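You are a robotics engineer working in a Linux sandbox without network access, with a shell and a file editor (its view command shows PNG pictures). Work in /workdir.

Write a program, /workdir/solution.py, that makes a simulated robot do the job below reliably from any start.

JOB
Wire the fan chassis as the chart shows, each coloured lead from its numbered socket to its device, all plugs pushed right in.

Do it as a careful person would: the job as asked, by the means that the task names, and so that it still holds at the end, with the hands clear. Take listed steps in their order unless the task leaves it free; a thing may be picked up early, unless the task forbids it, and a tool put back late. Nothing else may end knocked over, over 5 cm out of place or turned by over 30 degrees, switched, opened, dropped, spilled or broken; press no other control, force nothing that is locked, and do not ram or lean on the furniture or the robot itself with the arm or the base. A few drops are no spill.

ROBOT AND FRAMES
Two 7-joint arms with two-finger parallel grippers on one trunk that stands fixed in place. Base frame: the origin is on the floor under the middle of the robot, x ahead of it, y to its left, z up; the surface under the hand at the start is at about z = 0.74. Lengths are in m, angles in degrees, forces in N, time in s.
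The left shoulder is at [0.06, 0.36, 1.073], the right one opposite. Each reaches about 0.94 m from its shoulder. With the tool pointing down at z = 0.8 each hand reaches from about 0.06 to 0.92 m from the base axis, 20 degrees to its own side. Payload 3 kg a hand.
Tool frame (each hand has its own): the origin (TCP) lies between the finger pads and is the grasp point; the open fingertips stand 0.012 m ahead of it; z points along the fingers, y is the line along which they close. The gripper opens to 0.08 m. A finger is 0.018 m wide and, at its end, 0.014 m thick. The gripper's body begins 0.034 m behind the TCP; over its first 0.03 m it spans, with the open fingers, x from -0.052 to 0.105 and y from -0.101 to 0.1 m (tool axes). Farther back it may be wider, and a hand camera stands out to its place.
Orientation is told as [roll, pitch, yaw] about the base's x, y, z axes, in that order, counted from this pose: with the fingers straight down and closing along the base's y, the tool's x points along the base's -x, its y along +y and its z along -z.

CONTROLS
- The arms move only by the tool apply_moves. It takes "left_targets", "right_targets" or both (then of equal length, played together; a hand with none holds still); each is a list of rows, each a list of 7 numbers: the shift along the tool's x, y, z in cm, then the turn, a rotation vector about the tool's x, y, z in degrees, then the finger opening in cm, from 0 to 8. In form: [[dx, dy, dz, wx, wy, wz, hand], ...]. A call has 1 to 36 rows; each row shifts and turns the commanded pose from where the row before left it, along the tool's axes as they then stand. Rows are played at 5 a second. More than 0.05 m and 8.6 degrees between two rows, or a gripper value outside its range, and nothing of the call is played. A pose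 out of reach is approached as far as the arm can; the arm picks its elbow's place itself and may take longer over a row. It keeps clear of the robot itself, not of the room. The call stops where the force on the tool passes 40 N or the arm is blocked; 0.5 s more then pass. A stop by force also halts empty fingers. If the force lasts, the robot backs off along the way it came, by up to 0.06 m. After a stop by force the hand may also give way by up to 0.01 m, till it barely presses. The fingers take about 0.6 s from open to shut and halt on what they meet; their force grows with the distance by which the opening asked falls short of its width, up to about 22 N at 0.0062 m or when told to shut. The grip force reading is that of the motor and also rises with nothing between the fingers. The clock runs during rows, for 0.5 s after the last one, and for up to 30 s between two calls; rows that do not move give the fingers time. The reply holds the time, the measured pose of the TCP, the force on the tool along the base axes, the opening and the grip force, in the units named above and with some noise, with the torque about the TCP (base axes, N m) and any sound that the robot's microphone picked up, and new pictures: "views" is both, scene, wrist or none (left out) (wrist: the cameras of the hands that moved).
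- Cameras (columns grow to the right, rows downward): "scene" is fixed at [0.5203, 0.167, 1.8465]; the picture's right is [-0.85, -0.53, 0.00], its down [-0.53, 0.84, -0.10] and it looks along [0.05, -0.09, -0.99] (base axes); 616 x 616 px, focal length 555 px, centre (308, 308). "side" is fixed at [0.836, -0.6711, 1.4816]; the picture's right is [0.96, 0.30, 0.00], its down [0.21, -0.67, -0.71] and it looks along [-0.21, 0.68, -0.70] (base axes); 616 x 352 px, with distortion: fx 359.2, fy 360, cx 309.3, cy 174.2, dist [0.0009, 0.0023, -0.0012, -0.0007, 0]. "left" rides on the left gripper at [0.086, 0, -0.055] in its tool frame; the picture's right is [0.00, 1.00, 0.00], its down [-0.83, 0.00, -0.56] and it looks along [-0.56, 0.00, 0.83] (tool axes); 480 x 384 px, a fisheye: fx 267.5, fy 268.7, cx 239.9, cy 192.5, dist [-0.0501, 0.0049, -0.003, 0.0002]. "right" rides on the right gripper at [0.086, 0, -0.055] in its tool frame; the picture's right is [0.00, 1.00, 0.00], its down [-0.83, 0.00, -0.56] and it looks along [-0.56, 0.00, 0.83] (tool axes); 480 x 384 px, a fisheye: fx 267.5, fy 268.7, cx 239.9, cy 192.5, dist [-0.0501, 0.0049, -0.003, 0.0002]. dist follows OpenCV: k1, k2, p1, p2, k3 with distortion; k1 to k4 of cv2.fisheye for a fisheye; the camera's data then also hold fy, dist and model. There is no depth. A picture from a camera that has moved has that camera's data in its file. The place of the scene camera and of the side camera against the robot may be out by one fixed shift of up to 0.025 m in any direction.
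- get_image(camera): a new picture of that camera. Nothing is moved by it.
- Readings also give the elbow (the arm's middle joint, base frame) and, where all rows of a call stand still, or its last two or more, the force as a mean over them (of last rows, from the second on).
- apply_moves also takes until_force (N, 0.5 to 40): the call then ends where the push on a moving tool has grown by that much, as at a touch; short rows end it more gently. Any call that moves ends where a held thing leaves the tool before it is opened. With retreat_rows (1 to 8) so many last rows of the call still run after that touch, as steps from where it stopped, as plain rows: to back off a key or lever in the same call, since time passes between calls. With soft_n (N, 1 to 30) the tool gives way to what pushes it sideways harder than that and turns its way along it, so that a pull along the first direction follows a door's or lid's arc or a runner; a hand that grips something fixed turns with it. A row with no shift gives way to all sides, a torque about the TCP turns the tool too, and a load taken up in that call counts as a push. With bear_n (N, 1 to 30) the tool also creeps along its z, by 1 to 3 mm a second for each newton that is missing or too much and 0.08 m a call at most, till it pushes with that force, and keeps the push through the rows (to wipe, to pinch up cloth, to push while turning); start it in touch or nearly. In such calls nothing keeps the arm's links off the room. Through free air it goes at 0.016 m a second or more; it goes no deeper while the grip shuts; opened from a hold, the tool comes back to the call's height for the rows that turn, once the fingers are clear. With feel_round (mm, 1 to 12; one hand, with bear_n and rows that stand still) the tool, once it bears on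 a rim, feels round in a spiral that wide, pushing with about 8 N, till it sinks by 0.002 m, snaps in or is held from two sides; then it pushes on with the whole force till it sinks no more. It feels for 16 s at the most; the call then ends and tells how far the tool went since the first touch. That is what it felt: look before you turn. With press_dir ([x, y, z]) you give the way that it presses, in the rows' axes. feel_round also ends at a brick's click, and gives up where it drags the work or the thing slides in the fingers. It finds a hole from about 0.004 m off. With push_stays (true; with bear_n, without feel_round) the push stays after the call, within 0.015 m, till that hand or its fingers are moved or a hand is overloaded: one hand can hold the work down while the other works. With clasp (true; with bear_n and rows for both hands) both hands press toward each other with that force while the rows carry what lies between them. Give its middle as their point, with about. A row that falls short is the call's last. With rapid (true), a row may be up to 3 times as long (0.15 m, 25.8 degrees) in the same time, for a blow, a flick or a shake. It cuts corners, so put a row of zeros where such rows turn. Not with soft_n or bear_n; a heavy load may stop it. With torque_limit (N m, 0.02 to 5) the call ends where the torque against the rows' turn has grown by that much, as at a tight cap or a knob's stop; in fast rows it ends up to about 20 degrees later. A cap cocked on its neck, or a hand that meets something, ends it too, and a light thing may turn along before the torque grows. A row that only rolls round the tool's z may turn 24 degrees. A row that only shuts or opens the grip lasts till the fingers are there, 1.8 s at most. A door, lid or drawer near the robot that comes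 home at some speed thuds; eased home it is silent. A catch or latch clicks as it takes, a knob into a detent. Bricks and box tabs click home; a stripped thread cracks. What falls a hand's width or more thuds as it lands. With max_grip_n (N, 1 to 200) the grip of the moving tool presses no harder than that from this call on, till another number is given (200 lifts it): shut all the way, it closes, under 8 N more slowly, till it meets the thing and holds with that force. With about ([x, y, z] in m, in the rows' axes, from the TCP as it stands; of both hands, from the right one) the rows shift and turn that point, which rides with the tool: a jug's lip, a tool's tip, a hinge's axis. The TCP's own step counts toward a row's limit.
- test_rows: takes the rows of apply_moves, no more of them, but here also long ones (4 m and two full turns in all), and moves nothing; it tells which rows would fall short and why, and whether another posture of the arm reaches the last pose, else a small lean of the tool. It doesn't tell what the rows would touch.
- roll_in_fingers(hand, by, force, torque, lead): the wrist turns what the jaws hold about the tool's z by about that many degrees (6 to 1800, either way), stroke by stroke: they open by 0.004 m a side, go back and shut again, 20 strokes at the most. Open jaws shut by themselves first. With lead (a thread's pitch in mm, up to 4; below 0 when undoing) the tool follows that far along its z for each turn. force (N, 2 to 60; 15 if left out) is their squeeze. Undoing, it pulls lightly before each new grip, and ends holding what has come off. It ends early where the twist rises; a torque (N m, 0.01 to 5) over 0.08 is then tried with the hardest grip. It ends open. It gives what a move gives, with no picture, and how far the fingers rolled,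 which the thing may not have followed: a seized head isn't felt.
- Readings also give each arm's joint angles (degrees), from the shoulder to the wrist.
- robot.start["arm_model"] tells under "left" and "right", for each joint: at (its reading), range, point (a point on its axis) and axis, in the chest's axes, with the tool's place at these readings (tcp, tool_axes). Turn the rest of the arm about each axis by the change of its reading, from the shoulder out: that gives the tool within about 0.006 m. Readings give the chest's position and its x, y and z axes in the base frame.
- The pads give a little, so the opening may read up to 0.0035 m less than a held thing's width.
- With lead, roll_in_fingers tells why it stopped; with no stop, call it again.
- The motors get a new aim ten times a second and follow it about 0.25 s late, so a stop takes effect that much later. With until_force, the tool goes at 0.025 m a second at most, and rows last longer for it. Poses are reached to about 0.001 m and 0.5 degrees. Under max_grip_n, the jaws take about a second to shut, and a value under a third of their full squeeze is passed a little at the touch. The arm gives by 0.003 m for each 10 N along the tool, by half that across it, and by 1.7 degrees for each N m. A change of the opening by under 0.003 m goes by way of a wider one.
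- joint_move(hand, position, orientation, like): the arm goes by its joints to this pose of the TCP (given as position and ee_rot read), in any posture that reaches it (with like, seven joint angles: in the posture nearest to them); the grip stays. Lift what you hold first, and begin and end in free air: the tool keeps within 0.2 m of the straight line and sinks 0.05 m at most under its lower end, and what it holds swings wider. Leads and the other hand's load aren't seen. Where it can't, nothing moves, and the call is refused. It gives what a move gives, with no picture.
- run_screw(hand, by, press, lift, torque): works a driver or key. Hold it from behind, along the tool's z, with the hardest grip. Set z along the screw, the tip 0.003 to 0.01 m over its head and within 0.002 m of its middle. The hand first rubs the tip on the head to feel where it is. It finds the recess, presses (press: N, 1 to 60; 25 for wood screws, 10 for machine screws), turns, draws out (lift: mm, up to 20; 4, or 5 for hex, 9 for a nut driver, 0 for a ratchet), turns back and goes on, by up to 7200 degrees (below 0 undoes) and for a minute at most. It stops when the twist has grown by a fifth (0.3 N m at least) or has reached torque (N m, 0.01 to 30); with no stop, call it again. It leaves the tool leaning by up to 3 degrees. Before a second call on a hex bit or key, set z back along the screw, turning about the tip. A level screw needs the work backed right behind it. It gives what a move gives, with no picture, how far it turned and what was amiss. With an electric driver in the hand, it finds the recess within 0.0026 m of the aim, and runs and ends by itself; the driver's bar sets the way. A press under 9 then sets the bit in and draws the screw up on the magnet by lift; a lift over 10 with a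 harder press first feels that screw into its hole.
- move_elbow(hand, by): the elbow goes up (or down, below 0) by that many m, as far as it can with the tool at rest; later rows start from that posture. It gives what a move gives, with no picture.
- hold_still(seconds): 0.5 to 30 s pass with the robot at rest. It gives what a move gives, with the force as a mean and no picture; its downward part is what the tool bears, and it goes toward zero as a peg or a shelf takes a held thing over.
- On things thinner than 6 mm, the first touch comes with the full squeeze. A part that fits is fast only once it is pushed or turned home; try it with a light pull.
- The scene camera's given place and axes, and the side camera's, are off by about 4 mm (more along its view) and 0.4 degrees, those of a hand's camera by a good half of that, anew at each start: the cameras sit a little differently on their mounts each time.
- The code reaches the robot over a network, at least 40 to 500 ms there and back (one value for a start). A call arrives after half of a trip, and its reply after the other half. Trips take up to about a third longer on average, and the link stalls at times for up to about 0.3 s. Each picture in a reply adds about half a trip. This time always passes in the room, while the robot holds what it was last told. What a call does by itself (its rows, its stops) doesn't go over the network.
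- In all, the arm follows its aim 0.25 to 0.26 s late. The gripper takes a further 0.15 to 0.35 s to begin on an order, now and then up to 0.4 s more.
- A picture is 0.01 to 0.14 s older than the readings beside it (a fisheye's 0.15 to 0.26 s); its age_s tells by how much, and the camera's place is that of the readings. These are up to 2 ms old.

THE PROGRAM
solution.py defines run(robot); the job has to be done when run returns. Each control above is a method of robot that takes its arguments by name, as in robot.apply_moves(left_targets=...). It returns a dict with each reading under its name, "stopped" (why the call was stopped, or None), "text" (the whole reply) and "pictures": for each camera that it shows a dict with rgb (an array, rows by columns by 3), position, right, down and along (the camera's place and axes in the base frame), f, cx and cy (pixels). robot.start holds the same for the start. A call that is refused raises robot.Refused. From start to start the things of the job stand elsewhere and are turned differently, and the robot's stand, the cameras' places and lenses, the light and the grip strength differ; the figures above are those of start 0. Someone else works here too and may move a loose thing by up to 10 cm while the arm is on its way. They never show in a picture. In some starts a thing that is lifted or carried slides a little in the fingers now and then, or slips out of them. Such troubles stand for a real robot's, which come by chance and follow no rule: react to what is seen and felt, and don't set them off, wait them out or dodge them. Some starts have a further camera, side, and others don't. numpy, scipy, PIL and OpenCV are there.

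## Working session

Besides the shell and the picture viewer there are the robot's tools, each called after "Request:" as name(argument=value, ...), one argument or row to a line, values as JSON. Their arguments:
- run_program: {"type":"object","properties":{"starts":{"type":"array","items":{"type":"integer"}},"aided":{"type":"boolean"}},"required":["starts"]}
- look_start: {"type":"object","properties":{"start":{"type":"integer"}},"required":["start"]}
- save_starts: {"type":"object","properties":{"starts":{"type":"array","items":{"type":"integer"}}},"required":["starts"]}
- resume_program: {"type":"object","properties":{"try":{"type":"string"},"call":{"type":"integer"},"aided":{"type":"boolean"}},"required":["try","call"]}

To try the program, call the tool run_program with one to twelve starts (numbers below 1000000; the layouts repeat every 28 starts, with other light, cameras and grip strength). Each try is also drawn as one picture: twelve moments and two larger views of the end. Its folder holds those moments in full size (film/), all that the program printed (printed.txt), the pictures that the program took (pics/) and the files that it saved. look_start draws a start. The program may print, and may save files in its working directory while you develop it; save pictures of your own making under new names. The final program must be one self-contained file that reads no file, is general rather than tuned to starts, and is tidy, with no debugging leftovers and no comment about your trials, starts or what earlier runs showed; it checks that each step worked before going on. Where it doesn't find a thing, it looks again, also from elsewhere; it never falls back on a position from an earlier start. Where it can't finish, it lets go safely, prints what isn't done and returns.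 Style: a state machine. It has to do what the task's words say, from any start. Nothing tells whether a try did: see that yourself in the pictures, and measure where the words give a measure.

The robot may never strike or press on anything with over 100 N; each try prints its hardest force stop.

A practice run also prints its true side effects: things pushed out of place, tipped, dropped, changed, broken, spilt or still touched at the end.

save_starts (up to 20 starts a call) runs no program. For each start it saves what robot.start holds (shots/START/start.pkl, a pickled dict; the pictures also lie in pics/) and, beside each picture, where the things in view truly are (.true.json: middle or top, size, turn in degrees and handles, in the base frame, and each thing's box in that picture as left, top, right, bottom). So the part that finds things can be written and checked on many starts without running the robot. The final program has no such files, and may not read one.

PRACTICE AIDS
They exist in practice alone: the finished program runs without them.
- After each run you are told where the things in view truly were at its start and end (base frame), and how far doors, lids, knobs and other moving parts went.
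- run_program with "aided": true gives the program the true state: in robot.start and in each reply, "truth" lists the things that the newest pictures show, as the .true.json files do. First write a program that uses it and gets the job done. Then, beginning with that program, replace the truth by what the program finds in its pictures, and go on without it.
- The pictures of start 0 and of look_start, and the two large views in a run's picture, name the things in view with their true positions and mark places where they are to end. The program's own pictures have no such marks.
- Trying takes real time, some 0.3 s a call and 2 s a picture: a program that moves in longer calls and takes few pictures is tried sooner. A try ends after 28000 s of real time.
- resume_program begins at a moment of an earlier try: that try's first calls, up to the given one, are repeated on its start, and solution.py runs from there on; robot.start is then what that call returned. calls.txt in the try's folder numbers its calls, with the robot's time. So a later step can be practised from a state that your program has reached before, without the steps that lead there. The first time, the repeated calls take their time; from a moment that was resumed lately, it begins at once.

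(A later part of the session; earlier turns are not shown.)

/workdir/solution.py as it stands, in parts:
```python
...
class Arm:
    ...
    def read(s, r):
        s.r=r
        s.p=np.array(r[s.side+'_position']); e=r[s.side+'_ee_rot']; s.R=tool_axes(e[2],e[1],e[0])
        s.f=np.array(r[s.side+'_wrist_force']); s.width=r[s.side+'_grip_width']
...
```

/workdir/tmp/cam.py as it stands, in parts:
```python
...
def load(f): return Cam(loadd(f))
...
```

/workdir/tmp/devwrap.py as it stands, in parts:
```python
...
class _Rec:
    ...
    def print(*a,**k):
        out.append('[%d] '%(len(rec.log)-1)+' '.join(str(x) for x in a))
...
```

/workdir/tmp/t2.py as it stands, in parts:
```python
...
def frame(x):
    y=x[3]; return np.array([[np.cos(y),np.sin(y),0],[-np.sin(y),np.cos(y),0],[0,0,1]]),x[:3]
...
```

View /workdir/tmp/m.png

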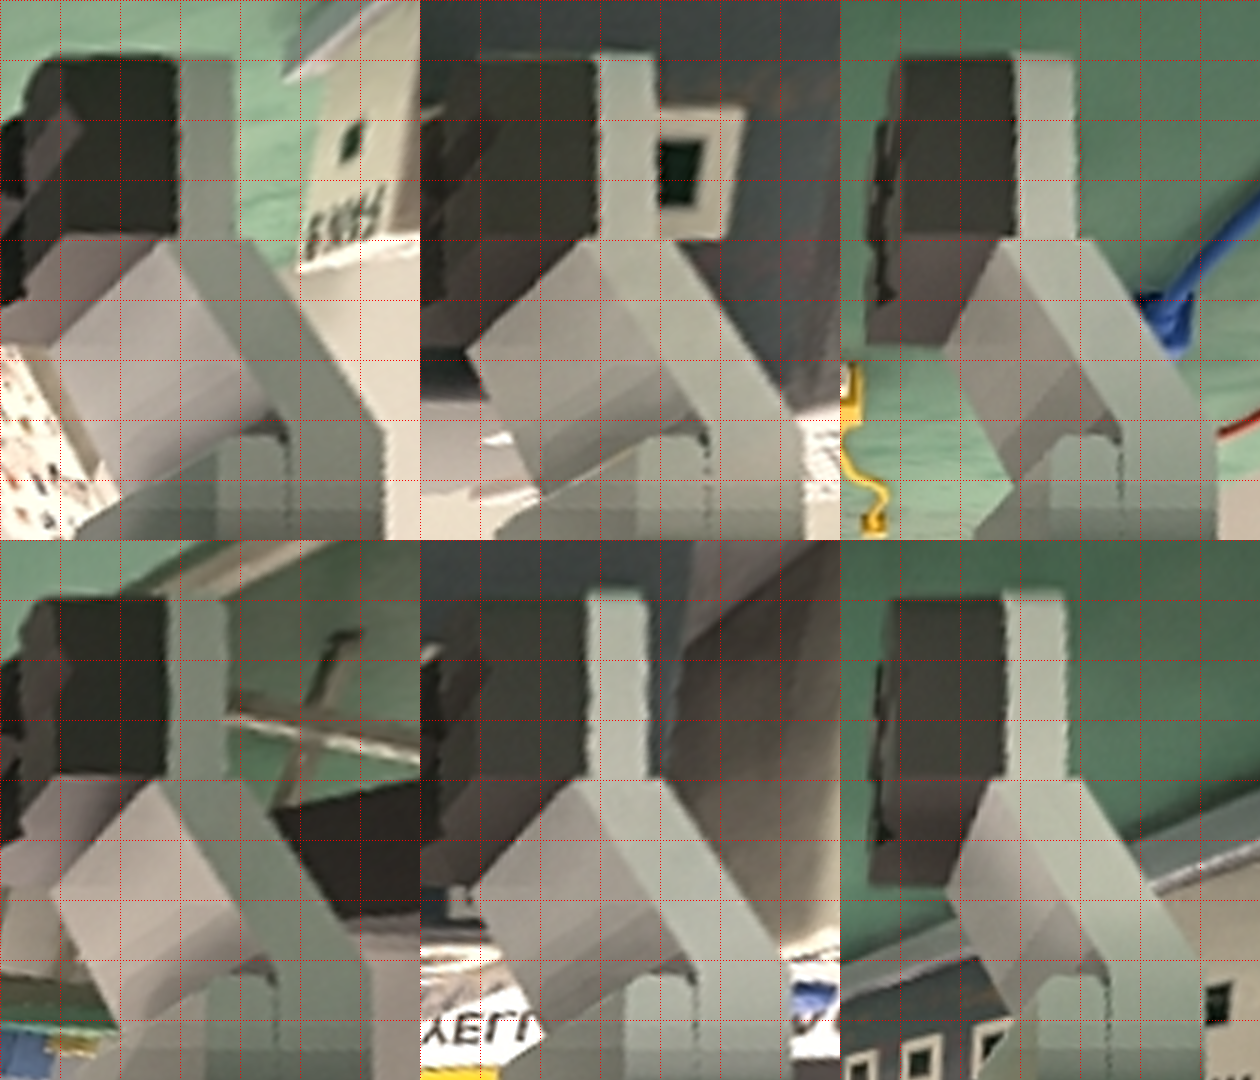

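```bash
mkdir -p /workdir/src; cd /workdir; cat > src/00_head.py <<'E'
"""Wire the fan chassis: five leads, each from its numbered socket to its device.

A state machine surveys the bench with both hand cameras, chooses a plug, looks at it closely,
takes it, and either pushes it home or lays it where it can be taken better. Then it surveys again.

Poses are 4 x 4 matrices in the base frame. The chassis frame has its origin in socket 3, x into
the sockets, y to the left, z up. A plug's frame has its origin in the middle of the coloured
body, x toward the nose, y across the wide side.
"""
import copy
import itertools
from dataclasses import dataclass, field

import cv2
import numpy as np
from scipy import ndimage
from scipy.optimize import least_squares
from scipy.spatial.transform import Rotation

CHART = {"red": ("1", "24 V"), "blue": ("2", "FAN A"), "white": ("3", "TEMP"),
         "yellow": ("4", "LAMP"), "black": ("5", "FAN B")}
SOCKETS = {"FAN A": 0.240, "24 V": 0.148, "1": 0.072, "2": 0.036, "3": 0.0, "4": -0.036,
           "5": -0.072, "TEMP": -0.138, "LAMP": -0.193, "FAN B": -0.266}
BENCH_Z = 0.74
SOCKET_HEIGHT = 0.040

# Boxes are (lowest corner, highest corner).
CHASSIS_BOXES = np.array([
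    [(-0.004, -0.314, -0.040), (0.116, 0.296, -0.028)],   # base plate
    [(0.000, -0.296, -0.040), (0.116, 0.270, 0.027)],     # controller and devices
    [(0.017, -0.211, -0.040), (0.053, -0.175, 0.054)],    # lamp
    [(0.070, -0.306, -0.040), (0.116, -0.226, 0.054)],    # fan B
    [(0.070, 0.200, -0.040), (0.116, 0.280, 0.054)]])     # fan A
PLUG_BODY = np.array([(-0.012, -0.0075, -0.006), (0.012, 0.0075, 0.006)])
PLUG_NOSE = np.array([(0.012, -0.005, -0.003), (0.022, 0.005, 0.003)])
PLUG_HULL = np.array([(-0.020, -0.0075, -0.006), (0.022, 0.0075, 0.006)])
HAND_BOXES = np.array([
    [(-0.024, -0.103, -0.110), (0.024, 0.103, -0.034)],   # body
    [(-0.052, -0.018, -0.075), (-0.024, 0.018, -0.036)],  # block on its front
    [(0.068, -0.018, -0.090), (0.105, 0.018, -0.045)]])   # camera
FINGER_TIP, FINGER_HALF_WIDTH, FINGER_THICKNESS = 0.012, 0.009, 0.014
CABLE_LENGTH, CABLE_THICKNESS = 0.28, 0.004


# ---------------------------------------------------------------- geometry

def pose(place=(0, 0, 0), yaw=0.0, pitch=0.0, roll=0.0):
    matrix = np.eye(4)
    matrix[:3, :3] = Rotation.from_euler("xyz", [roll, pitch, yaw], degrees=True).as_matrix()
    matrix[:3, 3] = place
    return matrix


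FINGERS_DOWN = np.diag([-1.0, 1.0, -1.0, 1.0])
inverse = np.linalg.inv


def tool_pose(place, yaw=0.0, pitch=0.0, roll=0.0):
    return pose(place, yaw, pitch, roll) @ FINGERS_DOWN


def transform(frame, points):
    return np.asarray(points, float) @ frame[:3, :3].T + frame[:3, 3]


def raised(frame, by):
    return pose((0, 0, by)) @ frame


def heading(frame):
    return float(np.degrees(np.arctan2(frame[1, 0], frame[0, 0])))


def wrap(angle, middle=0.0):
    return (angle - middle + 180) % 360 - 180 + middle


def unit(vectors):
    return vectors / np.maximum(np.linalg.norm(vectors, axis=-1, keepdims=True), 1e-12)


def apart(a, b):
    return float(np.linalg.norm(a[:3, 3] - b[:3, 3]))


def grid(*axes):
    """All combinations of the given coordinates, one in each row."""
    return np.stack(np.meshgrid(*axes, indexing="ij"), -1).reshape(-1, len(axes)).astype(float)


def corners(box):
    return grid(*np.transpose(box))


def box_distance(points, box):
    """Signed distance of points from a box."""
    outside = np.maximum(box[0] - points, points - box[1])
    return np.linalg.norm(np.maximum(outside, 0), axis=-1) + np.minimum(outside.max(-1), 0)


def ramp(value, zero, one):
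    return np.clip((value - zero) / (one - zero), 0, 1)


def peak_offset(before, top, after):
    """Where a parabola through three evenly spaced values peaks, from the middle one."""
    return np.clip(0.5 * (after - before) / np.maximum(2 * top - before - after, 1e-9), -1, 1)


E
cat > src/10_view.py <<'E'
# ---------------------------------------------------------------- hand cameras

class View:
    """A hand camera's fisheye picture, with the tool's pose and opening at that time."""

    def __init__(self, picture, side, tool, opening, mount):
        self.rgb = np.asarray(picture["rgb"], np.float32)
        self.grey = self.rgb.mean(2)
        self.side, self.tool, self.opening = side, tool, opening
        self.focal = np.array([picture["f"], picture["fy"]])
        self.centre = np.array([picture["cx"], picture["cy"]])
        self.lens = np.append(np.asarray(picture["dist"], float)[::-1], 1.0)
        self.given = pose(picture["position"])
        axes = np.column_stack([picture["right"], picture["down"], picture["along"]])
        self.given[:3, :3] = Rotation.from_matrix(axes).as_matrix()
        self.mount_at(mount)
        self._colours = None

    def mount_at(self, mount):
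        """Correct the given camera pose by a shift (m) and three angles, in its own axes."""
        self.pose = self.given @ pose(mount[:3], *mount[3:])
        self.place = self.pose[:3, 3]

    def project(self, points):
        local = (np.asarray(points, float) - self.place) @ self.pose[:3, :3]
        radius = np.maximum(np.hypot(local[..., 0], local[..., 1]), 1e-9)
        angle = np.minimum(np.arctan2(radius, local[..., 2]), 1.5)
        scale = angle * np.polyval(self.lens, angle * angle) / radius
        return local[..., :2] * scale[..., None] * self.focal + self.centre

    @staticmethod
    def read(image, pixels):
        """Interpolate an image at a two-dimensional array of pixels."""
        return cv2.remap(image, pixels.astype(np.float32), None, cv2.INTER_LINEAR)

    def sample(self, image, points):
        return self.read(image, self.project(points))

    def silhouette(self, frame, boxes):
        """Mask of the pixels that boxes cover; they are cut in slices, since the lens bends them."""
        mask = np.zeros(self.grey.shape, np.uint8)
        for low, high in boxes:
            cuts = np.linspace(low[1], high[1], 2 + int((high[1] - low[1]) / 0.02))
            for span in zip(cuts, cuts[1:]):
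                part = grid((low[0], high[0]), span, (low[2], high[2]))
                pixels = np.rint(self.project(transform(frame, part))).astype(np.int32)
                cv2.fillConvexPoly(mask, cv2.convexHull(pixels), 1)
        return mask > 0

    def clear_of_hand(self):
        """Mask of the pixels inside the lens's circle that the hand itself doesn't cover."""
        inner = self.opening / 2 - 0.001
        boxes = [[(-0.024, -0.105, -0.052), (0.024, 0.105, -0.032)]]
        for sign in (-1, 1):
            for outer, tip in ((0.016, 0.012), (0.028, -0.004)):
                near, far = sorted((sign * inner, sign * (inner + outer)))
                boxes.append([(-0.011, near, -0.036), (0.011, far, tip)])
        rows, columns = np.indices(self.grey.shape)
        in_lens = np.hypot(columns - self.centre[0], rows - self.centre[1]) < 1.03 * self.focal[0]
        return in_lens & ~self.silhouette(self.tool, boxes)


@dataclass
class Edges:
    """Points on a model's edges and where one picture shows these edges."""
    view: View
    points: np.ndarray
    pixels: np.ndarray
    normals: np.ndarray
    weights: np.ndarray

    def misfit(self, frame):
        seen = self.view.project(transform(frame, self.points))
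        return ((seen - self.pixels) * self.normals).sum(1)


def find_edges(view, frame, model, strength, reach):
    """Search across a model's edges, up to `reach` pixels to either side.

    `model` holds points, their edges' directions and a direction to the edges' outer side.
    `strength` turns colour profiles (inside to outside, in half pixels) into edge strengths.
    """
    points, along, outward = model
    pixels, ahead, outside = (view.project(transform(frame, points + 1e-4 * step))
                              for step in (0, along, outward))
    normals = unit(ahead - pixels)[:, ::-1] * (1, -1)
    normals *= np.sign(((outside - pixels) * normals).sum(1))[:, None]
    steps = np.arange(-reach - 3, reach + 3.1, 0.5)
    profiles = view.read(view.rgb, pixels[:, None] + steps[:, None] * normals[:, None])
    strengths = strength(profiles)
    best = 6 + np.argmax((strengths * np.exp(-0.5 * (steps / reach) ** 2))[:, 6:-6], 1)
    before, top, after = (strengths[np.arange(len(best)), best + k] for k in (-1, 0, 1))
    offsets = steps[best] + 0.5 * peak_offset(before, top, after)
    in_picture = (profiles.sum(2) > 0).all(1)
    return Edges(view, points, pixels + offsets[:, None] * normals, normals,
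                 ramp(top, 1.0, 6.0) * in_picture)


def slope(profiles):
    """Change per pixel along profiles that are sampled in half pixels."""
    return 2 * ndimage.gaussian_filter1d(profiles, 1.2, axis=1, order=1)


def edge_model(segments, count):
    """Spread points over segments given as (start, end, outward direction)."""
    start, end, outward = np.asarray(segments, float).transpose(1, 0, 2)
    shares = (np.arange(count) + 1) / (count + 1)
    points = start[:, None] + shares[:, None] * (end - start)[:, None]
    return points.reshape(-1, 3), np.repeat(unit(end - start), count, 0), np.repeat(outward, count, 0)


PAD_BACK, PAD_END, PAD_TOP = 0.0094, 0.0100, -0.0050


def find_finger_edges(view, reach):
    """The outlines of the dark finger pads, which tie the camera to the tool."""
    segments = []
    for sign in (-1, 1):
        face, back, shank = (sign * (view.opening / 2 + y) for y in (0, PAD_BACK, 0.008))
        x = FINGER_HALF_WIDTH
        segments += [((x, back, PAD_TOP), (x, back, PAD_END), (0, sign, 0)),
                     ((x, face, PAD_END), (x, back, PAD_END), (0, 0, 1)),
                     ((x, shank, PAD_TOP), (-x, shank, PAD_TOP), (0, sign, 0))]
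    return find_edges(view, view.tool, edge_model(segments, 7),
                      lambda profiles: slope(profiles.mean(2)), reach)


def calibrate_on_fingers(view):
    """The shift of the camera on its mount, or None if the fingers don't show clearly."""
    mount = np.zeros(6)

    def misfit(shift):
        mount[:3] = shift
        view.mount_at(mount)
        return np.append(edges.weights * edges.misfit(view.tool), shift / 0.01)

    for reach in (14, 10, 6, 3):
        edges = find_finger_edges(view, reach)
        misfit(least_squares(misfit, mount[:3].copy(), x_scale=0.001, loss="soft_l1", f_scale=0.3).x)
    agreeing = (np.abs(edges.misfit(view.tool)) < 0.8) & (edges.weights > 0.5)
    return mount if agreeing.mean() > 0.6 else None


E
cat > tmp/build.sh <<'E'
#!/bin/bash
cd /workdir
cat src/[0-9]*.py > tmp/core.py
if [ "$1" = final ]; then cp tmp/core.py solution.py; else cat tmp/core.py $@ tmp/devwrap.py > solution.py; fi
python3 -m py_compile solution.py
E
chmod +x tmp/build.sh; tmp/build.sh; cat > tmp/t7.py <<'E'
import core, pickle
from core import *
np.set_printoptions(precision=2,suppress=True,linewidth=200)
def mk(r,s,m=np.zeros(6)): return View(r['pictures'][s],s,tool_pose(r[s+'_position'],*r[s+'_ee_rot'][::-1]),r[s+'_grip_width'],m)
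R=[pickle.load(open(f'shots/{i}/start.pkl','rb')) for i in range(28)]
if __name__=='__main__':
  for s in ('left','right'):
    M=[];E=[]
    for i,r in enumerate(R):
        v=mk(r,s); m=calibrate_on_fingers(v)
        if m is None: print('fail',i,s); continue
        e=find_finger_edges(v,3); E.append(np.median(e.misfit(v.tool).reshape(6,7),1)); M.append((inverse(v.tool)@v.given)[:3,:3]@m[:3]*1000)
    print(s,np.mean(M,0),np.std(M,0),np.abs(M).max(0),np.median(E,0),np.std(E,0))
E
python3 tmp/t7.py
```

```text
left [ 0.24  0.71 -0.05] [1.53 1.5  2.68] [3.63 4.2  5.22] [ 0.18 -0.32 -0.18  0.31 -0.12 -0.31] [0.13 0.62 0.15 0.11 0.25 0.14]
right [ 0.35  0.03 -1.1 ] [2.47 1.75 2.7 ] [5.51 3.3  5.23] [ 0.28 -0.1  -0.25  0.21 -0.45 -0.21] [0.08 0.16 0.09 0.11 0.55 0.14]
```

```bash
cd /workdir; python3 - <<'E'
s=open('src/10_view.py').read()
s=s.replace('''        return in_lens & ~self.silhouette(self.tool, boxes)
''','''        return in_lens & ~self.silhouette(self.tool, boxes)

    def rays(self, pixels):
        bent = (np.asarray(pixels, float) - self.centre) / self.focal
        radius = np.maximum(np.linalg.norm(bent, axis=-1, keepdims=True), 1e-9)
        angle = radius
        for _ in range(8):
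            angle = radius / np.polyval(self.lens, angle * angle)
        return np.concatenate([bent * np.sin(angle) / radius, np.cos(angle)], -1) @ self.pose[:3, :3].T

    def at_height(self, pixels, z):
        rays = self.rays(pixels)
        return self.place + rays * (z - self.place[2]) / np.minimum(rays[..., 2:], -1e-3)

    @property
    def colours(self):
        """For each lead's colour, and for the green mat, how much each pixel looks like it."""
        if self._colours is None:
            self._colours = colour_maps(self.rgb)
        return self._colours


def colour_maps(rgb):
    red, green, blue = np.log(rgb + 8).transpose(2, 0, 1)
    light = np.log(rgb.mean(2) + 8)
    redness, blueness = red - green, blue - green
    on_mat = ((redness < -0.16) & (blueness < -0.04) & (blueness > -0.45)).astype(np.float32)

    def around(image):
        """The mat's own value near each pixel, which follows shadows and colour casts."""
        small = [cv2.resize(a, None, fx=0.25, fy=0.25, interpolation=cv2.INTER_AREA)
                 for a in (image * on_mat, on_mat)]
        total, share = (cv2.GaussianBlur(a, (0, 0), 4) + 0.01 * a.mean() + 1e-9 for a in small)
        return cv2.resize(total / share, image.shape[::-1])

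    lighter = light - around(light)
    greenness = redness / np.minimum(around(redness), -0.2)
    neutral = ramp(greenness, 0.7, 0.3) * ramp(redness, 0.4, 0.2) * ramp(blueness, 0.3, 0.15)
    maps = {"red": ramp(redness, 0.15, 0.55) * ramp(blueness, -0.6, -0.35),
            "blue": ramp(blueness, 0.0, 0.3) * ramp(blue - red, 0.25, 0.5),
            "yellow": ramp(blueness, -0.4, -0.8) * ramp(redness, 0.6, 0.4) * ramp(redness, -0.25, -0.05),
            "white": neutral * ramp(blueness, -0.5, -0.25) * ramp(lighter, 0.1, 0.45),
            "black": neutral * ramp(blueness, -0.4, -0.2) * ramp(lighter, 0.05, -0.2)}
    maps["mat"] = np.clip(1 - sum(maps.values()), 0, 1)
    return {name: image.astype(np.float32) for name, image in maps.items()}
''')
s=s.replace("(0, PAD_BACK, 0.008)","(0, PAD_BACK, 0.0083)")
open('src/10_view.py','w').write(s)
E
cat > src/20_chassis.py <<'E'
# ---------------------------------------------------------------- finding the chassis

# The chassis's front as rectangles: middle y, width, middle z, height, brightness.
FRONT = ([(0.240, 0.056, 0.001, 0.050, 0.9), (0.148, 0.082, 0.001, 0.050, 0.8),
          (0.000, 0.190, 0.001, 0.050, 0.3), (-0.138, 0.044, 0.001, 0.050, 0.9),
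          (-0.193, 0.044, 0.001, 0.050, 0.1), (-0.266, 0.056, 0.001, 0.050, 0.9)]
         + [(SOCKETS[name], 0.021, 0.0, 0.015, 0.9) for name in "12345"]
         + [(SOCKETS["LAMP"], 0.0132, 0.0, 0.0092, 0.6)]
         + [(y, 0.012, 0.0, 0.008, 0.1) for y in SOCKETS.values()])
MARK_PIXEL = 0.00025


def front_brightness(points):
    """The expected brightness at points of the chassis's front; NaN between the devices."""
    brightness = np.full(points.shape[:-1], np.nan, np.float32)
    for y, width, z, height, value in FRONT:
        brightness[(np.abs(points[..., 1] - y) < width / 2)
                   & (np.abs(points[..., 2] - z) < height / 2)] = value
    return brightness


def front_patch(middle, half_size):
    """A fine raster of points on the chassis's front."""
    across, up = (np.arange(-n, n + 1) * MARK_PIXEL for n in np.rint(np.divide(half_size, MARK_PIXEL)))
    return middle + grid([0], across, up).reshape(len(across), len(up), 3)


def lamp_candidates(view, bench_z):
    hue, saturation, value = cv2.cvtColor(view.rgb / 255, cv2.COLOR_RGB2HSV).transpose(2, 0, 1)
    orange = (hue > 15) & (hue < 41) & (saturation > 0.45) & (value > 0.2)
    orange = cv2.morphologyEx(orange.astype(np.uint8), cv2.MORPH_OPEN, np.ones((4, 4), np.uint8))
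    _, _, stats, middles = cv2.connectedComponentsWithStats(orange)
    for index in 1 + np.argsort(-stats[1:, cv2.CC_STAT_AREA])[:3]:
        place = view.at_height(middles[index], bench_z + SOCKET_HEIGHT + 0.040)
        size = np.sqrt(stats[index, cv2.CC_STAT_AREA]) * np.linalg.norm(place - view.place) / view.focal[0]
        if 0.012 < size < 0.05:
            yield place


def find_chassis(views, bench_z):
    """The chassis's rough pose: near an orange lamp, where its front matches the pictures best."""
    points = grid([0], np.arange(-0.292, 0.27, 0.004), [-0.016, -0.006, 0.0, 0.006])
    points = points[np.isfinite(front_brightness(points))]
    expected = front_brightness(points)
    images = [np.dstack([np.log(cv2.GaussianBlur(view.grey, (0, 0), 0.8) + 20),
                         view.clear_of_hand()]).astype(np.float32) for view in views]
    lamp = CHASSIS_BOXES[2].mean(0) * (1, 1, 0)

    def best_of(options):
        frames = [pose((x, y, bench_z + SOCKET_HEIGHT), yaw) @ pose(-lamp) for x, y, yaw in options]
        placed = np.array([transform(frame, points) for frame in frames])
        scores, counts = 0, 0
        for view, image in zip(views, images):
            seen, weights = view.sample(image, placed).transpose(2, 0, 1)
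            count = weights.sum(1, keepdims=True) + 1e-6
            a, b = (weights * (x - (weights * x).sum(1, keepdims=True) / count) for x in (seen, expected))
            scores += count[:, 0] * (a * b).sum(1) / np.sqrt((a * a).sum(1) * (b * b).sum(1) + 1e-6)
            counts += count[:, 0]
        scores = scores / np.maximum(counts, 0.6 * len(points))
        best = int(np.argmax(scores))
        return scores[best], options[best], frames[best]

    wide, fine = np.linspace(-0.012, 0.012, 5), np.linspace(-1, 1, 7)
    found = [best_of((*place[:2], 0) + grid(wide, wide, np.arange(-30, 31, 2.5)))
             for view in views for place in lamp_candidates(view, bench_z)]
    if not found:
        return None
    score, option, frame = max(found, key=lambda item: item[0])
    for shift, turn in ((0.009, 2.0), (0.003, 0.75)):
        score, option, frame = best_of(option + grid(fine * shift, fine * shift, fine * turn))
    return frame if score > 0.65 else None


@dataclass
class Mark:
    """A patch of the chassis's front that is easy to find again."""
    middle: np.ndarray
    half_size: tuple
    template: np.ndarray

    def find(self, view, chassis, reach):
        """The pixel at which the view shows the mark, or None."""
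        patch = transform(chassis, front_patch(self.middle, np.add(self.half_size, reach)))
        if unit(patch[0, 0] - view.place) @ chassis[:3, 0] < 0.45:
            return None
        match = cv2.matchTemplate(view.sample(view.grey, patch), self.template, cv2.TM_CCOEFF_NORMED)
        i, j = np.unravel_index(np.argmax(match), match.shape)
        if match[i, j] < 0.88 or not (0 < i < match.shape[0] - 1 and 0 < j < match.shape[1] - 1):
            return None
        shift = np.array([0, i + peak_offset(*match[i - 1:i + 2, j]) - match.shape[0] // 2,
                          j + peak_offset(*match[i, j - 1:j + 2]) - match.shape[1] // 2])
        return view.project(transform(chassis, self.middle + shift * MARK_PIXEL))


def socket_marks():
    marks = {}
    for name, y in SOCKETS.items():
        middle, half_size = np.array([0, y, 0.0]), (0.014, 0.009)
        template = cv2.GaussianBlur(front_brightness(front_patch(middle, half_size)), (0, 0), 3)
        marks[name] = Mark(middle, half_size, template)
    return marks


def label_marks(views, chassis):
    """The lettering over the sockets, which still shows when plugs fill these."""
    marks = {}
    clear = [view.clear_of_hand().astype(np.float32) for view in views]
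    for name, y in SOCKETS.items():
        middle, half_size = np.array([0, y, 0.017]), (0.011 if name.isdigit() else 0.019, 0.008)
        patch = transform(chassis, front_patch(middle, half_size))
        showing = [view for view, mask in zip(views, clear) if view.sample(mask, patch).min() > 0.5]
        if showing:
            view = min(showing, key=lambda v: np.linalg.norm(patch[0, 0] - v.place))
            marks["over " + name] = Mark(middle, half_size, view.sample(view.grey, patch))
    return marks


def refine_chassis(views, chassis, marks, reach, height_doubt=1e-5):
    """The chassis's pose from its marks and the number of marks that agree with it."""
    sightings = [(view, mark.middle, pixel) for view in views for mark in marks
                 if (pixel := mark.find(view, chassis, reach)) is not None]
    if not sightings:
        return chassis, 0
    doubt = np.array([reach, reach, height_doubt, 100 * reach])

    def errors(change):
        frame = chassis @ pose(change[:3], change[3])
        return np.array([view.project(transform(frame, point)) - pixel for view, point, pixel in sightings])

    change = least_squares(lambda c: np.append(errors(c), 0.3 * c / doubt), np.zeros(4),
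                           x_scale=doubt, loss="soft_l1", f_scale=0.7).x
    return chassis @ pose(change[:3], change[3]), int((np.linalg.norm(errors(change), axis=1) < 2.5).sum())


E
cat > src/30_plugs.py <<'E'
# ---------------------------------------------------------------- finding plugs

@dataclass(eq=False)
class Plug:
    colour: str
    pose: np.ndarray
    score: float
    views: list = field(default_factory=list)


# Where a plug's own colour, its pale nose and its surroundings are looked for.
ON_BODY = grid(np.linspace(-0.0095, 0.0095, 4), (-0.0045, 0, 0.0045), [0.005])
ON_NOSE = grid((0.0175, 0.020), (-0.002, 0.002), [0.003])
ON_CABLE = grid((-0.016, -0.021, -0.027, -0.033), [0], [0])
BESIDE_PLUG = np.vstack([grid((-0.008, 0.0, 0.008), (-0.014, 0.014), [0]),
                         grid([-0.024], (-0.008, 0.008), [0]),
                         grid([0.020], (-0.011, 0.011), [0.002]),
                         grid((0.027, 0.032), [0], [0.002])])


def match_plug(view, colour, place, yaws, reach):
    """The best match of a level plug within reach of a place."""
    own, pale = view.colours[colour], view.colours["white"]
    turn = (yaws[1] - yaws[0]) / 2
    for _ in range(2):
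        shifts = np.linspace(-reach, reach, 7)
        options = grid(place[0] + shifts, place[1] + shifts, yaws)
        turns = Rotation.from_euler("z", options[:, 2:], degrees=True).as_matrix()
        middles = np.column_stack([options[:, :2], np.full(len(options), place[2])])

        def share(image, points):
            return view.sample(image, middles[:, None] + points @ turns.transpose(0, 2, 1)).mean(1)

        scores = (0.45 * share(own, ON_BODY) + 0.3 * share(pale, ON_NOSE) + 0.25 * share(own, ON_CABLE)
                  - 0.6 * share(own, BESIDE_PLUG) - 0.2 * share(pale, BESIDE_PLUG[-4:]))
        best = int(np.argmax(scores))
        place, yaw = middles[best], options[best, 2]
        yaws, reach = yaw + np.linspace(-turn, turn, 5), reach / 3
    return Plug(colour, pose(place, yaw), float(scores[best]), [view])


def find_plugs(view, colour, bench_z, allowed):
    """All plugs of one colour whose body shows in the allowed pixels, the best first."""
    thickness = cv2.distanceTransform(((view.colours[colour] > 0.5) & allowed).astype(np.uint8),
                                      cv2.DIST_L2, 5)
    thickness = cv2.GaussianBlur(thickness, (0, 0), 1.0)
    pixels = np.argwhere((thickness > 1.6) & (thickness >= ndimage.maximum_filter(thickness, 5)))[:, ::-1]
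    places = view.at_height(pixels, bench_z + PLUG_BODY[1, 2])
    distances = np.linalg.norm(places - view.place, axis=1)
    radii = thickness[pixels[:, 1], pixels[:, 0]] * distances / view.focal[0]
    tried, plugs = [], []
    for index in np.argsort(-radii):
        place = places[index]
        if (0.0036 < radii[index] < 0.014 and distances[index] < min(0.6, 2.6 * (view.place[2] - bench_z))
                and all(np.linalg.norm(place - other) > 0.008 for other in tried) and len(tried) < 12):
            tried.append(place)
            plugs.append(match_plug(view, colour, place, np.arange(0, 360, 12), 0.0075))
    return distinct([plug for plug in plugs if plug.score > 0.55], lambda plug: plug.score)


def distinct(plugs, rank):
    """Merge the sightings of the same plug into the one that ranks highest."""
    kept = []
    for plug in sorted(plugs, key=rank, reverse=True):
        same = next((other for other in kept if apart(plug.pose, other.pose) < 0.014), None)
        if same is None:
            kept.append(plug)
        elif same.colour == plug.colour and apart(plug.pose, same.pose) < 0.007:
            same.views += [view for view in plug.views if view not in same.views]
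    return kept


def box_outline(box, eye):
    """The edges of a box that form its outline seen from a point, as segments."""
    segments = []
    for along in range(3):
        across = [axis for axis in range(3) if axis != along]
        for ends in itertools.product((0, 1), repeat=2):
            signs = 2 * np.array(ends) - 1
            facing = signs * (eye[across] - box[ends, across]) > 0
            if facing.sum() == 1:
                segment = np.array([box[0], box[1], np.zeros(3)])
                segment[:2, across], segment[2, across] = box[ends, across], signs
                segments.append(segment)
    return segments


def hidden_by(box, points, eye):
    """Which points a box hides from the eye."""
    with np.errstate(divide="ignore", invalid="ignore"):
        crossings = (np.asarray(box)[:, None] - points) / (eye - points)
    return np.maximum(crossings.min(0).max(1), 0) < crossings.max(0).min(1)


def outline_strength(profiles):
    """Edges in any colour, weakened where the profile has already left the surface it began on."""
    return np.linalg.norm(slope(profiles), axis=2) / np.sqrt(3)


def find_plug_edges(view, colour, frame, reach):
    """The outlines of a plug's body and nose near a guess of its pose."""
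    eye = transform(inverse(frame), view.place)
    rounding = np.array([[0.0002], [-0.0002]])
    sleeve = [(-0.045, -0.005, -0.005), (-0.012, 0.005, 0.005)]
    found = []
    for box, hiding, name, count in ((PLUG_BODY, (PLUG_NOSE - 4 * rounding, sleeve), colour, 7),
                                     (PLUG_NOSE, (PLUG_BODY - 4 * rounding,), "white", 4)):
        model = edge_model(box_outline(box + rounding, eye), count)
        shown = ~np.any([hidden_by(other, model[0], eye) for other in hiding], 0)
        if shown.any():
            image = np.dstack([view.rgb, view.colours[name]])
            found.append(find_edges(view, frame, [part[shown] for part in model], colour_end, reach, image))
    return found


def colour_end(profiles):
    """Edge strength where a colour, the profiles' fourth channel, gives way to another."""
    own = ndimage.uniform_filter1d(profiles[..., 3], 4, axis=1)
    ending = np.clip(np.roll(own, 3, 1) - np.roll(own, -4, 1), 0, 1)
    return np.sqrt(np.linalg.norm(slope(profiles[..., :3]), axis=2)) * 3 * ramp(ending, 0.1, 0.6)


def fit_plug(views, colour, guess, doubt, reaches=(0.003, 0.0015, 0.001)):
    """Fit a plug's outline. `doubt` is how far the guess may be off in x, y, z, yaw, pitch, roll.

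    Returns the pose and the share of the outline that the pictures confirm.
    """
    doubt, change = np.asarray(doubt, float), np.zeros(6)

    def placed(change):
        return guess @ pose(change[:3] * doubt[:3], *(change[3:] * doubt[3:]))

    def misfit(change):
        frame = placed(change)
        return np.concatenate([edges.misfit(frame) for edges in found])

    for reach in reaches:
        frame = placed(change)
        found = [edges for view in views for edges in find_plug_edges(
            view, colour, frame, max(2, round(reach * view.focal[0] / apart(frame, view.pose))))]
        weights = np.concatenate([edges.weights for edges in found])
        errors = misfit(change)
        rates = np.column_stack([(misfit(change + step) - errors) / 0.01 for step in 0.01 * np.eye(6)])
        step = np.zeros(6)
        for tolerance in (4.0, 2.0, 1.0, 0.7, 0.5, 0.5):
            trust = weights / (1 + ((errors + rates @ step) / tolerance) ** 2) / 0.5 ** 2
            step = -np.linalg.solve(rates.T * trust @ rates + np.eye(6), rates.T * trust @ errors + change)
        change = change + step
    return placed(change), float(np.mean((np.abs(misfit(change)) < 1.0) & (weights > 0.3)))


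E
python3 - <<'E'
s=open('/workdir/src/10_view.py').read()
s=s.replace("def find_edges(view, frame, model, strength, reach):","def find_edges(view, frame, model, strength, reach, image):").replace("view.read(view.rgb, pixels[:, None]","view.read(image, pixels[:, None]").replace("slope(profiles.mean(2)), reach)","slope(profiles.mean(2)), reach, view.rgb)")
s=s.replace("turns colour profiles (inside","turns the image's profiles (inside")
open('/workdir/src/10_view.py','w').write(s)
s=open('/workdir/src/30_plugs.py').read()
a=s.index("def outline_strength"); b=s.index("def find_plug_edges")
open('/workdir/src/30_plugs.py','w').write(s[:a]+s[b:])
E
tmp/build.sh; cat > tmp/t8.py <<'E'
from t7 import *
import time
TR=pickle.load(open('tmp/truth.pkl','rb')); CH={}; ERR=[]
for i,r in enumerate(R):
    vs=[mk(r,s) for s in ('left','right')]
    for v in vs: calibrate_on_fingers(v)
    t=time.time(); c=find_chassis(vs,0.74); t1=time.time()-t
    if c is None: print(i,'no chassis'); continue
    c2,n=refine_chassis(vs,c,socket_marks().values(),0.008,0.002); CH[i]=c2
    ch=[t for t in TR[i] if 'chassis' in t['name']]
    t=time.time(); P=[]
    for v in vs:
        al=v.clear_of_hand()&~v.silhouette(c2,CHASSIS_BOXES)
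        for col in CHART: P+=[p for p in find_plugs(v,col,0.74,al) if transform(inverse(c2),p.pose[:3,3])[0]<0.12]
    P=distinct(P,lambda p:p.score-apart(p.pose,p.views[0].pose)); fp=[]; ok=[]
    for p in P:
        T=[t for t in TR[i] if t['name']==p.colour+' plug' and np.linalg.norm(t['centre']-p.pose[:3,3])<0.012 and abs(wrap(t['yaw']+90-heading(p.pose)))<25]
        f,q=fit_plug(p.views,p.colour,p.pose,(.003,.003,.0005,8,2,2))
        if not T: fp.append((p.colour,round(p.score,2),round(q,2))); continue
        ok.append(p.score); tp=pose(T[0]['centre'],T[0]['yaw']+90); e=inverse(tp)@f; ERR.append([*e[:3,3]*1000,heading(e),q])
    print(i,'%.1f %.1f'%(t1,time.time()-t),n,'%.1f'%(apart(c,c2)*1000),c2[:3,3].round(4).tolist(),'%.1f'%heading(c2),transform(inverse(c2),ch[0]['centre'])*1000 if ch else '',len(ok),'%.2f'%min(ok),fp)
print(np.mean(ERR,0),np.std(ERR,0)); pickle.dump(CH,open('tmp/ch.pkl','wb'))
E
python3 tmp/t8.py
```

```text
0 0.4 0.6 5 2.1 [0.7538, 0.1357, 0.7785] 9.5 [56.65 -8.16  8.53] 10 0.80 []
1 0.3 0.6 11 2.9 [0.7078, -0.0316, 0.7783] 12.5 [56.61 -8.94  8.74] 10 0.88 [('white', 0.62, 0.36), ('white', 0.64, 0.19), ('white', 0.57, 0.08), ('white', 0.55, 0.6)]
2 0.3 0.5 4 2.7 [0.6772, 0.0912, 0.7785] -9.2 [56.07 -9.32  8.5 ] 9 0.88 []
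3 0.3 0.6 8 2.2 [0.7225, 0.1286, 0.779] -2.0  10 0.81 [('white', 0.57, 0.45)]
4 0.2 0.6 3 0.7 [0.6926, 0.0594, 0.7794] 2.7 [54.02 -9.99  7.57] 9 0.78 []
5 0.3 0.5 6 2.8 [0.7445, 0.0818, 0.7777] -7.2 [57.17 -9.69  9.27] 10 0.89 [('white', 0.9, 0.47), ('white', 0.64, 0.46), ('black', 0.57, 0.44)]
6 0.3 0.5 8 2.6 [0.7692, 0.0665, 0.778] 7.6  10 0.87 [('white', 0.6, 0.4)]
7 0.3 0.5 5 2.4 [0.7931, -0.0518, 0.7782] 7.5  10 0.85 [('white', 0.58, 0.35), ('white', 0.59, 0.17)]
8 0.2 0.4 6 2.8 [0.6843, 0.0863, 0.7781] 5.7 [58.14 -8.15  8.86] 9 0.80 [('white', 0.58, 0.5)]
9 0.2 0.6 7 1.7 [0.8066, 0.1448, 0.7785] -0.0  9 0.73 [('white', 0.84, 0.37), ('white', 0.66, 0.31)]
10 0.3 0.6 8 2.6 [0.7991, 0.1167, 0.778] -2.6 [57.39 -9.13  9.04] 10 0.80 [('white', 0.86, 0.49), ('white', 0.77, 0.62), ('black', 0.58, 0.23)]
11 0.3 0.6 8 2.2 [0.6677, 0.0929, 0.7818] 3.4 [ 58.75 -10.48   5.23] 10 0.82 [('white', 0.63, 0.36), ('white', 0.56, 0.63)]
12 0.3 0.6 10 1.3 [0.7797, 0.1068, 0.779] 5.0  8 0.76 [('white', 0.56, 0.51), ('white', 0.56, 0.47)]
13 0.3 0.5 11 2.8 [0.7453, 0.024, 0.7776] -7.8 [55.4  -8.61  9.44] 10 0.86 []
14 0.2 0.5 13 3.2 [0.7938, 0.0005, 0.7774] -3.6  10 0.73 [('white', 0.83, 0.41), ('white', 0.57, 0.38), ('white', 0.58, 0.57)]
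15 0.2 0.4 12 1.1 [0.7311, 0.0547, 0.7792] -3.3 [56.49 -8.45  7.78] 10 0.95 []
16 0.2 0.4 4 1.3 [0.7275, 0.0522, 0.7787] 6.2 [57.81 -9.52  8.32] 9 0.80 []
17 0.4 0.6 12 1.3 [0.7304, 0.1174, 0.7791] 0.9 [56.45 -8.26  7.86] 9 0.92 [('white', 0.9, 0.59), ('white', 0.77, 0.73), ('white', 0.75, 0.58), ('white', 0.72, 0.63), ('white', 0.58, 0.41)]
18 0.3 0.5 9 2.0 [0.6873, 0.1042, 0.7781] -3.1 [ 57.38 -10.11   8.91] 10 0.83 []
19 0.2 0.4 8 0.9 [0.7873, 0.0092, 0.7791] 4.9 [ 56.03 -10.08   7.91] 10 0.79 [('white', 0.8, 0.39), ('white', 0.58, 0.3), ('black', 0.57, 0.42)]
20 0.2 0.5 8 4.2 [0.6807, 0.0599, 0.7765] 5.7 [55.72 -8.54 10.49] 10 0.75 []
21 0.3 0.6 11 1.4 [0.6781, 0.1451, 0.7789] 6.7 [57.21 -8.83  8.14] 10 0.90 [('white', 0.62, 0.63), ('white', 0.6, 0.27), ('white', 0.55, 0.47)]
22 0.3 0.6 10 1.3 [0.765, 0.1117, 0.7791] -2.7  10 0.76 [('white', 0.87, 0.35), ('white', 0.87, 0.75), ('white', 0.75, 0.6), ('white', 0.7, 0.45)]
23 0.4 0.5 8 1.5 [0.7248, 0.1116, 0.781] -8.5 [56.03 -8.39  5.97] 9 0.89 []
24 0.3 0.7 3 1.1 [0.7184, 0.0865, 0.7799] 5.5 [57.98 -9.12  7.15] 9 0.85 []
25 0.3 0.6 11 1.0 [0.7293, 0.0055, 0.7805] 0.8  10 0.82 []
26 0.3 0.5 8 1.5 [0.6471, 0.1316, 0.7791] -7.4 [56.59 -9.36  7.91] 9 0.87 []
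27 0.3 0.6 7 4.6 [0.7446, 0.1067, 0.7764] -5.7  10 0.81 [('white', 0.73, 0.67), ('white', 0.56, 0.33)]
[-1.37 -0.01 -0.1   0.16  0.9 ] [1.38 1.48 0.5  1.82 0.08]
```

```bash
cd /workdir && ls && ls src tmp runs && wc -l src/* && cat src/00_head.py
```

```text
__pycache__
pics
runs
shots
solution.py
src
start0
tmp
runs:
003_start0
004_start0
005_start0
006_start0
007_start0
008_start0
009_start0

src:
00_head.py
10_view.py
20_chassis.py
30_plugs.py

tmp:
base.py
build.sh
cal0.npy
cam.py
ch.pkl
core.py
devwrap.py
e2.py
e3.py
e4.py
m.png
m2.png
mont.py
recio.py
sc0.png
sc12.png
sc18.png
sc24.png
sc6.png
t1.py
t2.py
t3.py
t4.py
t5.py
t6.py
t7.py
t8.py
truth.pkl
util.py
  109 src/00_head.py
  187 src/10_view.py
  134 src/20_chassis.py
  146 src/30_plugs.py
  576 total
"""Wire the fan chassis: five leads, each from its numbered socket to its device.

A state machine surveys the bench with both hand cameras, chooses a plug, looks at it closely,
takes it, and either pushes it home or lays it where it can be taken better. Then it surveys again.

Poses are 4 x 4 matrices in the base frame. The chassis frame has its origin in socket 3, x into
the sockets, y to the left, z up. A plug's frame has its origin in the middle of the coloured
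body, x toward the nose, y across the wide side.
"""
import copy
import itertools
from dataclasses import dataclass, field

import cv2
import numpy as np
from scipy import ndimage
from scipy.optimize import least_squares
from scipy.spatial.transform import Rotation

CHART = {"red": ("1", "24 V"), "blue": ("2", "FAN A"), "white": ("3", "TEMP"),
         "yellow": ("4", "LAMP"), "black": ("5", "FAN B")}
SOCKETS = {"FAN A": 0.240, "24 V": 0.148, "1": 0.072, "2": 0.036, "3": 0.0, "4": -0.036,
           "5": -0.072, "TEMP": -0.138, "LAMP": -0.193, "FAN B": -0.266}
BENCH_Z = 0.74
SOCKET_HEIGHT = 0.040

# Boxes are (lowest corner, highest corner).
CHASSIS_BOXES = np.array([
    [(-0.004, -0.314, -0.040), (0.116, 0.296, -0.028)],   # base plate
    [(0.000, -0.296, -0.040), (0.116, 0.270, 0.027)],     # controller and devices
    [(0.017, -0.211, -0.040), (0.053, -0.175, 0.054)],    # lamp
    [(0.070, -0.306, -0.040), (0.116, -0.226, 0.054)],    # fan B
    [(0.070, 0.200, -0.040), (0.116, 0.280, 0.054)]])     # fan A
PLUG_BODY = np.array([(-0.012, -0.0075, -0.006), (0.012, 0.0075, 0.006)])
PLUG_NOSE = np.array([(0.012, -0.005, -0.003), (0.022, 0.005, 0.003)])
PLUG_HULL = np.array([(-0.020, -0.0075, -0.006), (0.022, 0.0075, 0.006)])
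HAND_BOXES = np.array([
    [(-0.024, -0.103, -0.110), (0.024, 0.103, -0.034)],   # body
    [(-0.052, -0.018, -0.075), (-0.024, 0.018, -0.036)],  # block on its front
    [(0.068, -0.018, -0.090), (0.105, 0.018, -0.045)]])   # camera
FINGER_TIP, FINGER_HALF_WIDTH, FINGER_THICKNESS = 0.012, 0.009, 0.014
CABLE_LENGTH, CABLE_THICKNESS = 0.28, 0.004


# ---------------------------------------------------------------- geometry

def pose(place=(0, 0, 0), yaw=0.0, pitch=0.0, roll=0.0):
    matrix = np.eye(4)
    matrix[:3, :3] = Rotation.from_euler("xyz", [roll, pitch, yaw], degrees=True).as_matrix()
    matrix[:3, 3] = place
    return matrix


FINGERS_DOWN = np.diag([-1.0, 1.0, -1.0, 1.0])
inverse = np.linalg.inv


def tool_pose(place, yaw=0.0, pitch=0.0, roll=0.0):
    return pose(place, yaw, pitch, roll) @ FINGERS_DOWN


def transform(frame, points):
    return np.asarray(points, float) @ frame[:3, :3].T + frame[:3, 3]


def raised(frame, by):
    return pose((0, 0, by)) @ frame


def heading(frame):
    return float(np.degrees(np.arctan2(frame[1, 0], frame[0, 0])))


def wrap(angle, middle=0.0):
    return (angle - middle + 180) % 360 - 180 + middle


def unit(vectors):
    return vectors / np.maximum(np.linalg.norm(vectors, axis=-1, keepdims=True), 1e-12)


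def apart(a, b):
    return float(np.linalg.norm(a[:3, 3] - b[:3, 3]))


def grid(*axes):
    """All combinations of the given coordinates, one in each row."""
    return np.stack(np.meshgrid(*axes, indexing="ij"), -1).reshape(-1, len(axes)).astype(float)


def corners(box):
    return grid(*np.transpose(box))


def box_distance(points, box):
    """Signed distance of points from a box."""
    outside = np.maximum(box[0] - points, points - box[1])
    return np.linalg.norm(np.maximum(outside, 0), axis=-1) + np.minimum(outside.max(-1), 0)


def ramp(value, zero, one):
    return np.clip((value - zero) / (one - zero), 0, 1)


def peak_offset(before, top, after):
    """Where a parabola through three evenly spaced values peaks, from the middle one."""
    return np.clip(0.5 * (after - before) / np.maximum(2 * top - before - after, 1e-9), -1, 1)
```

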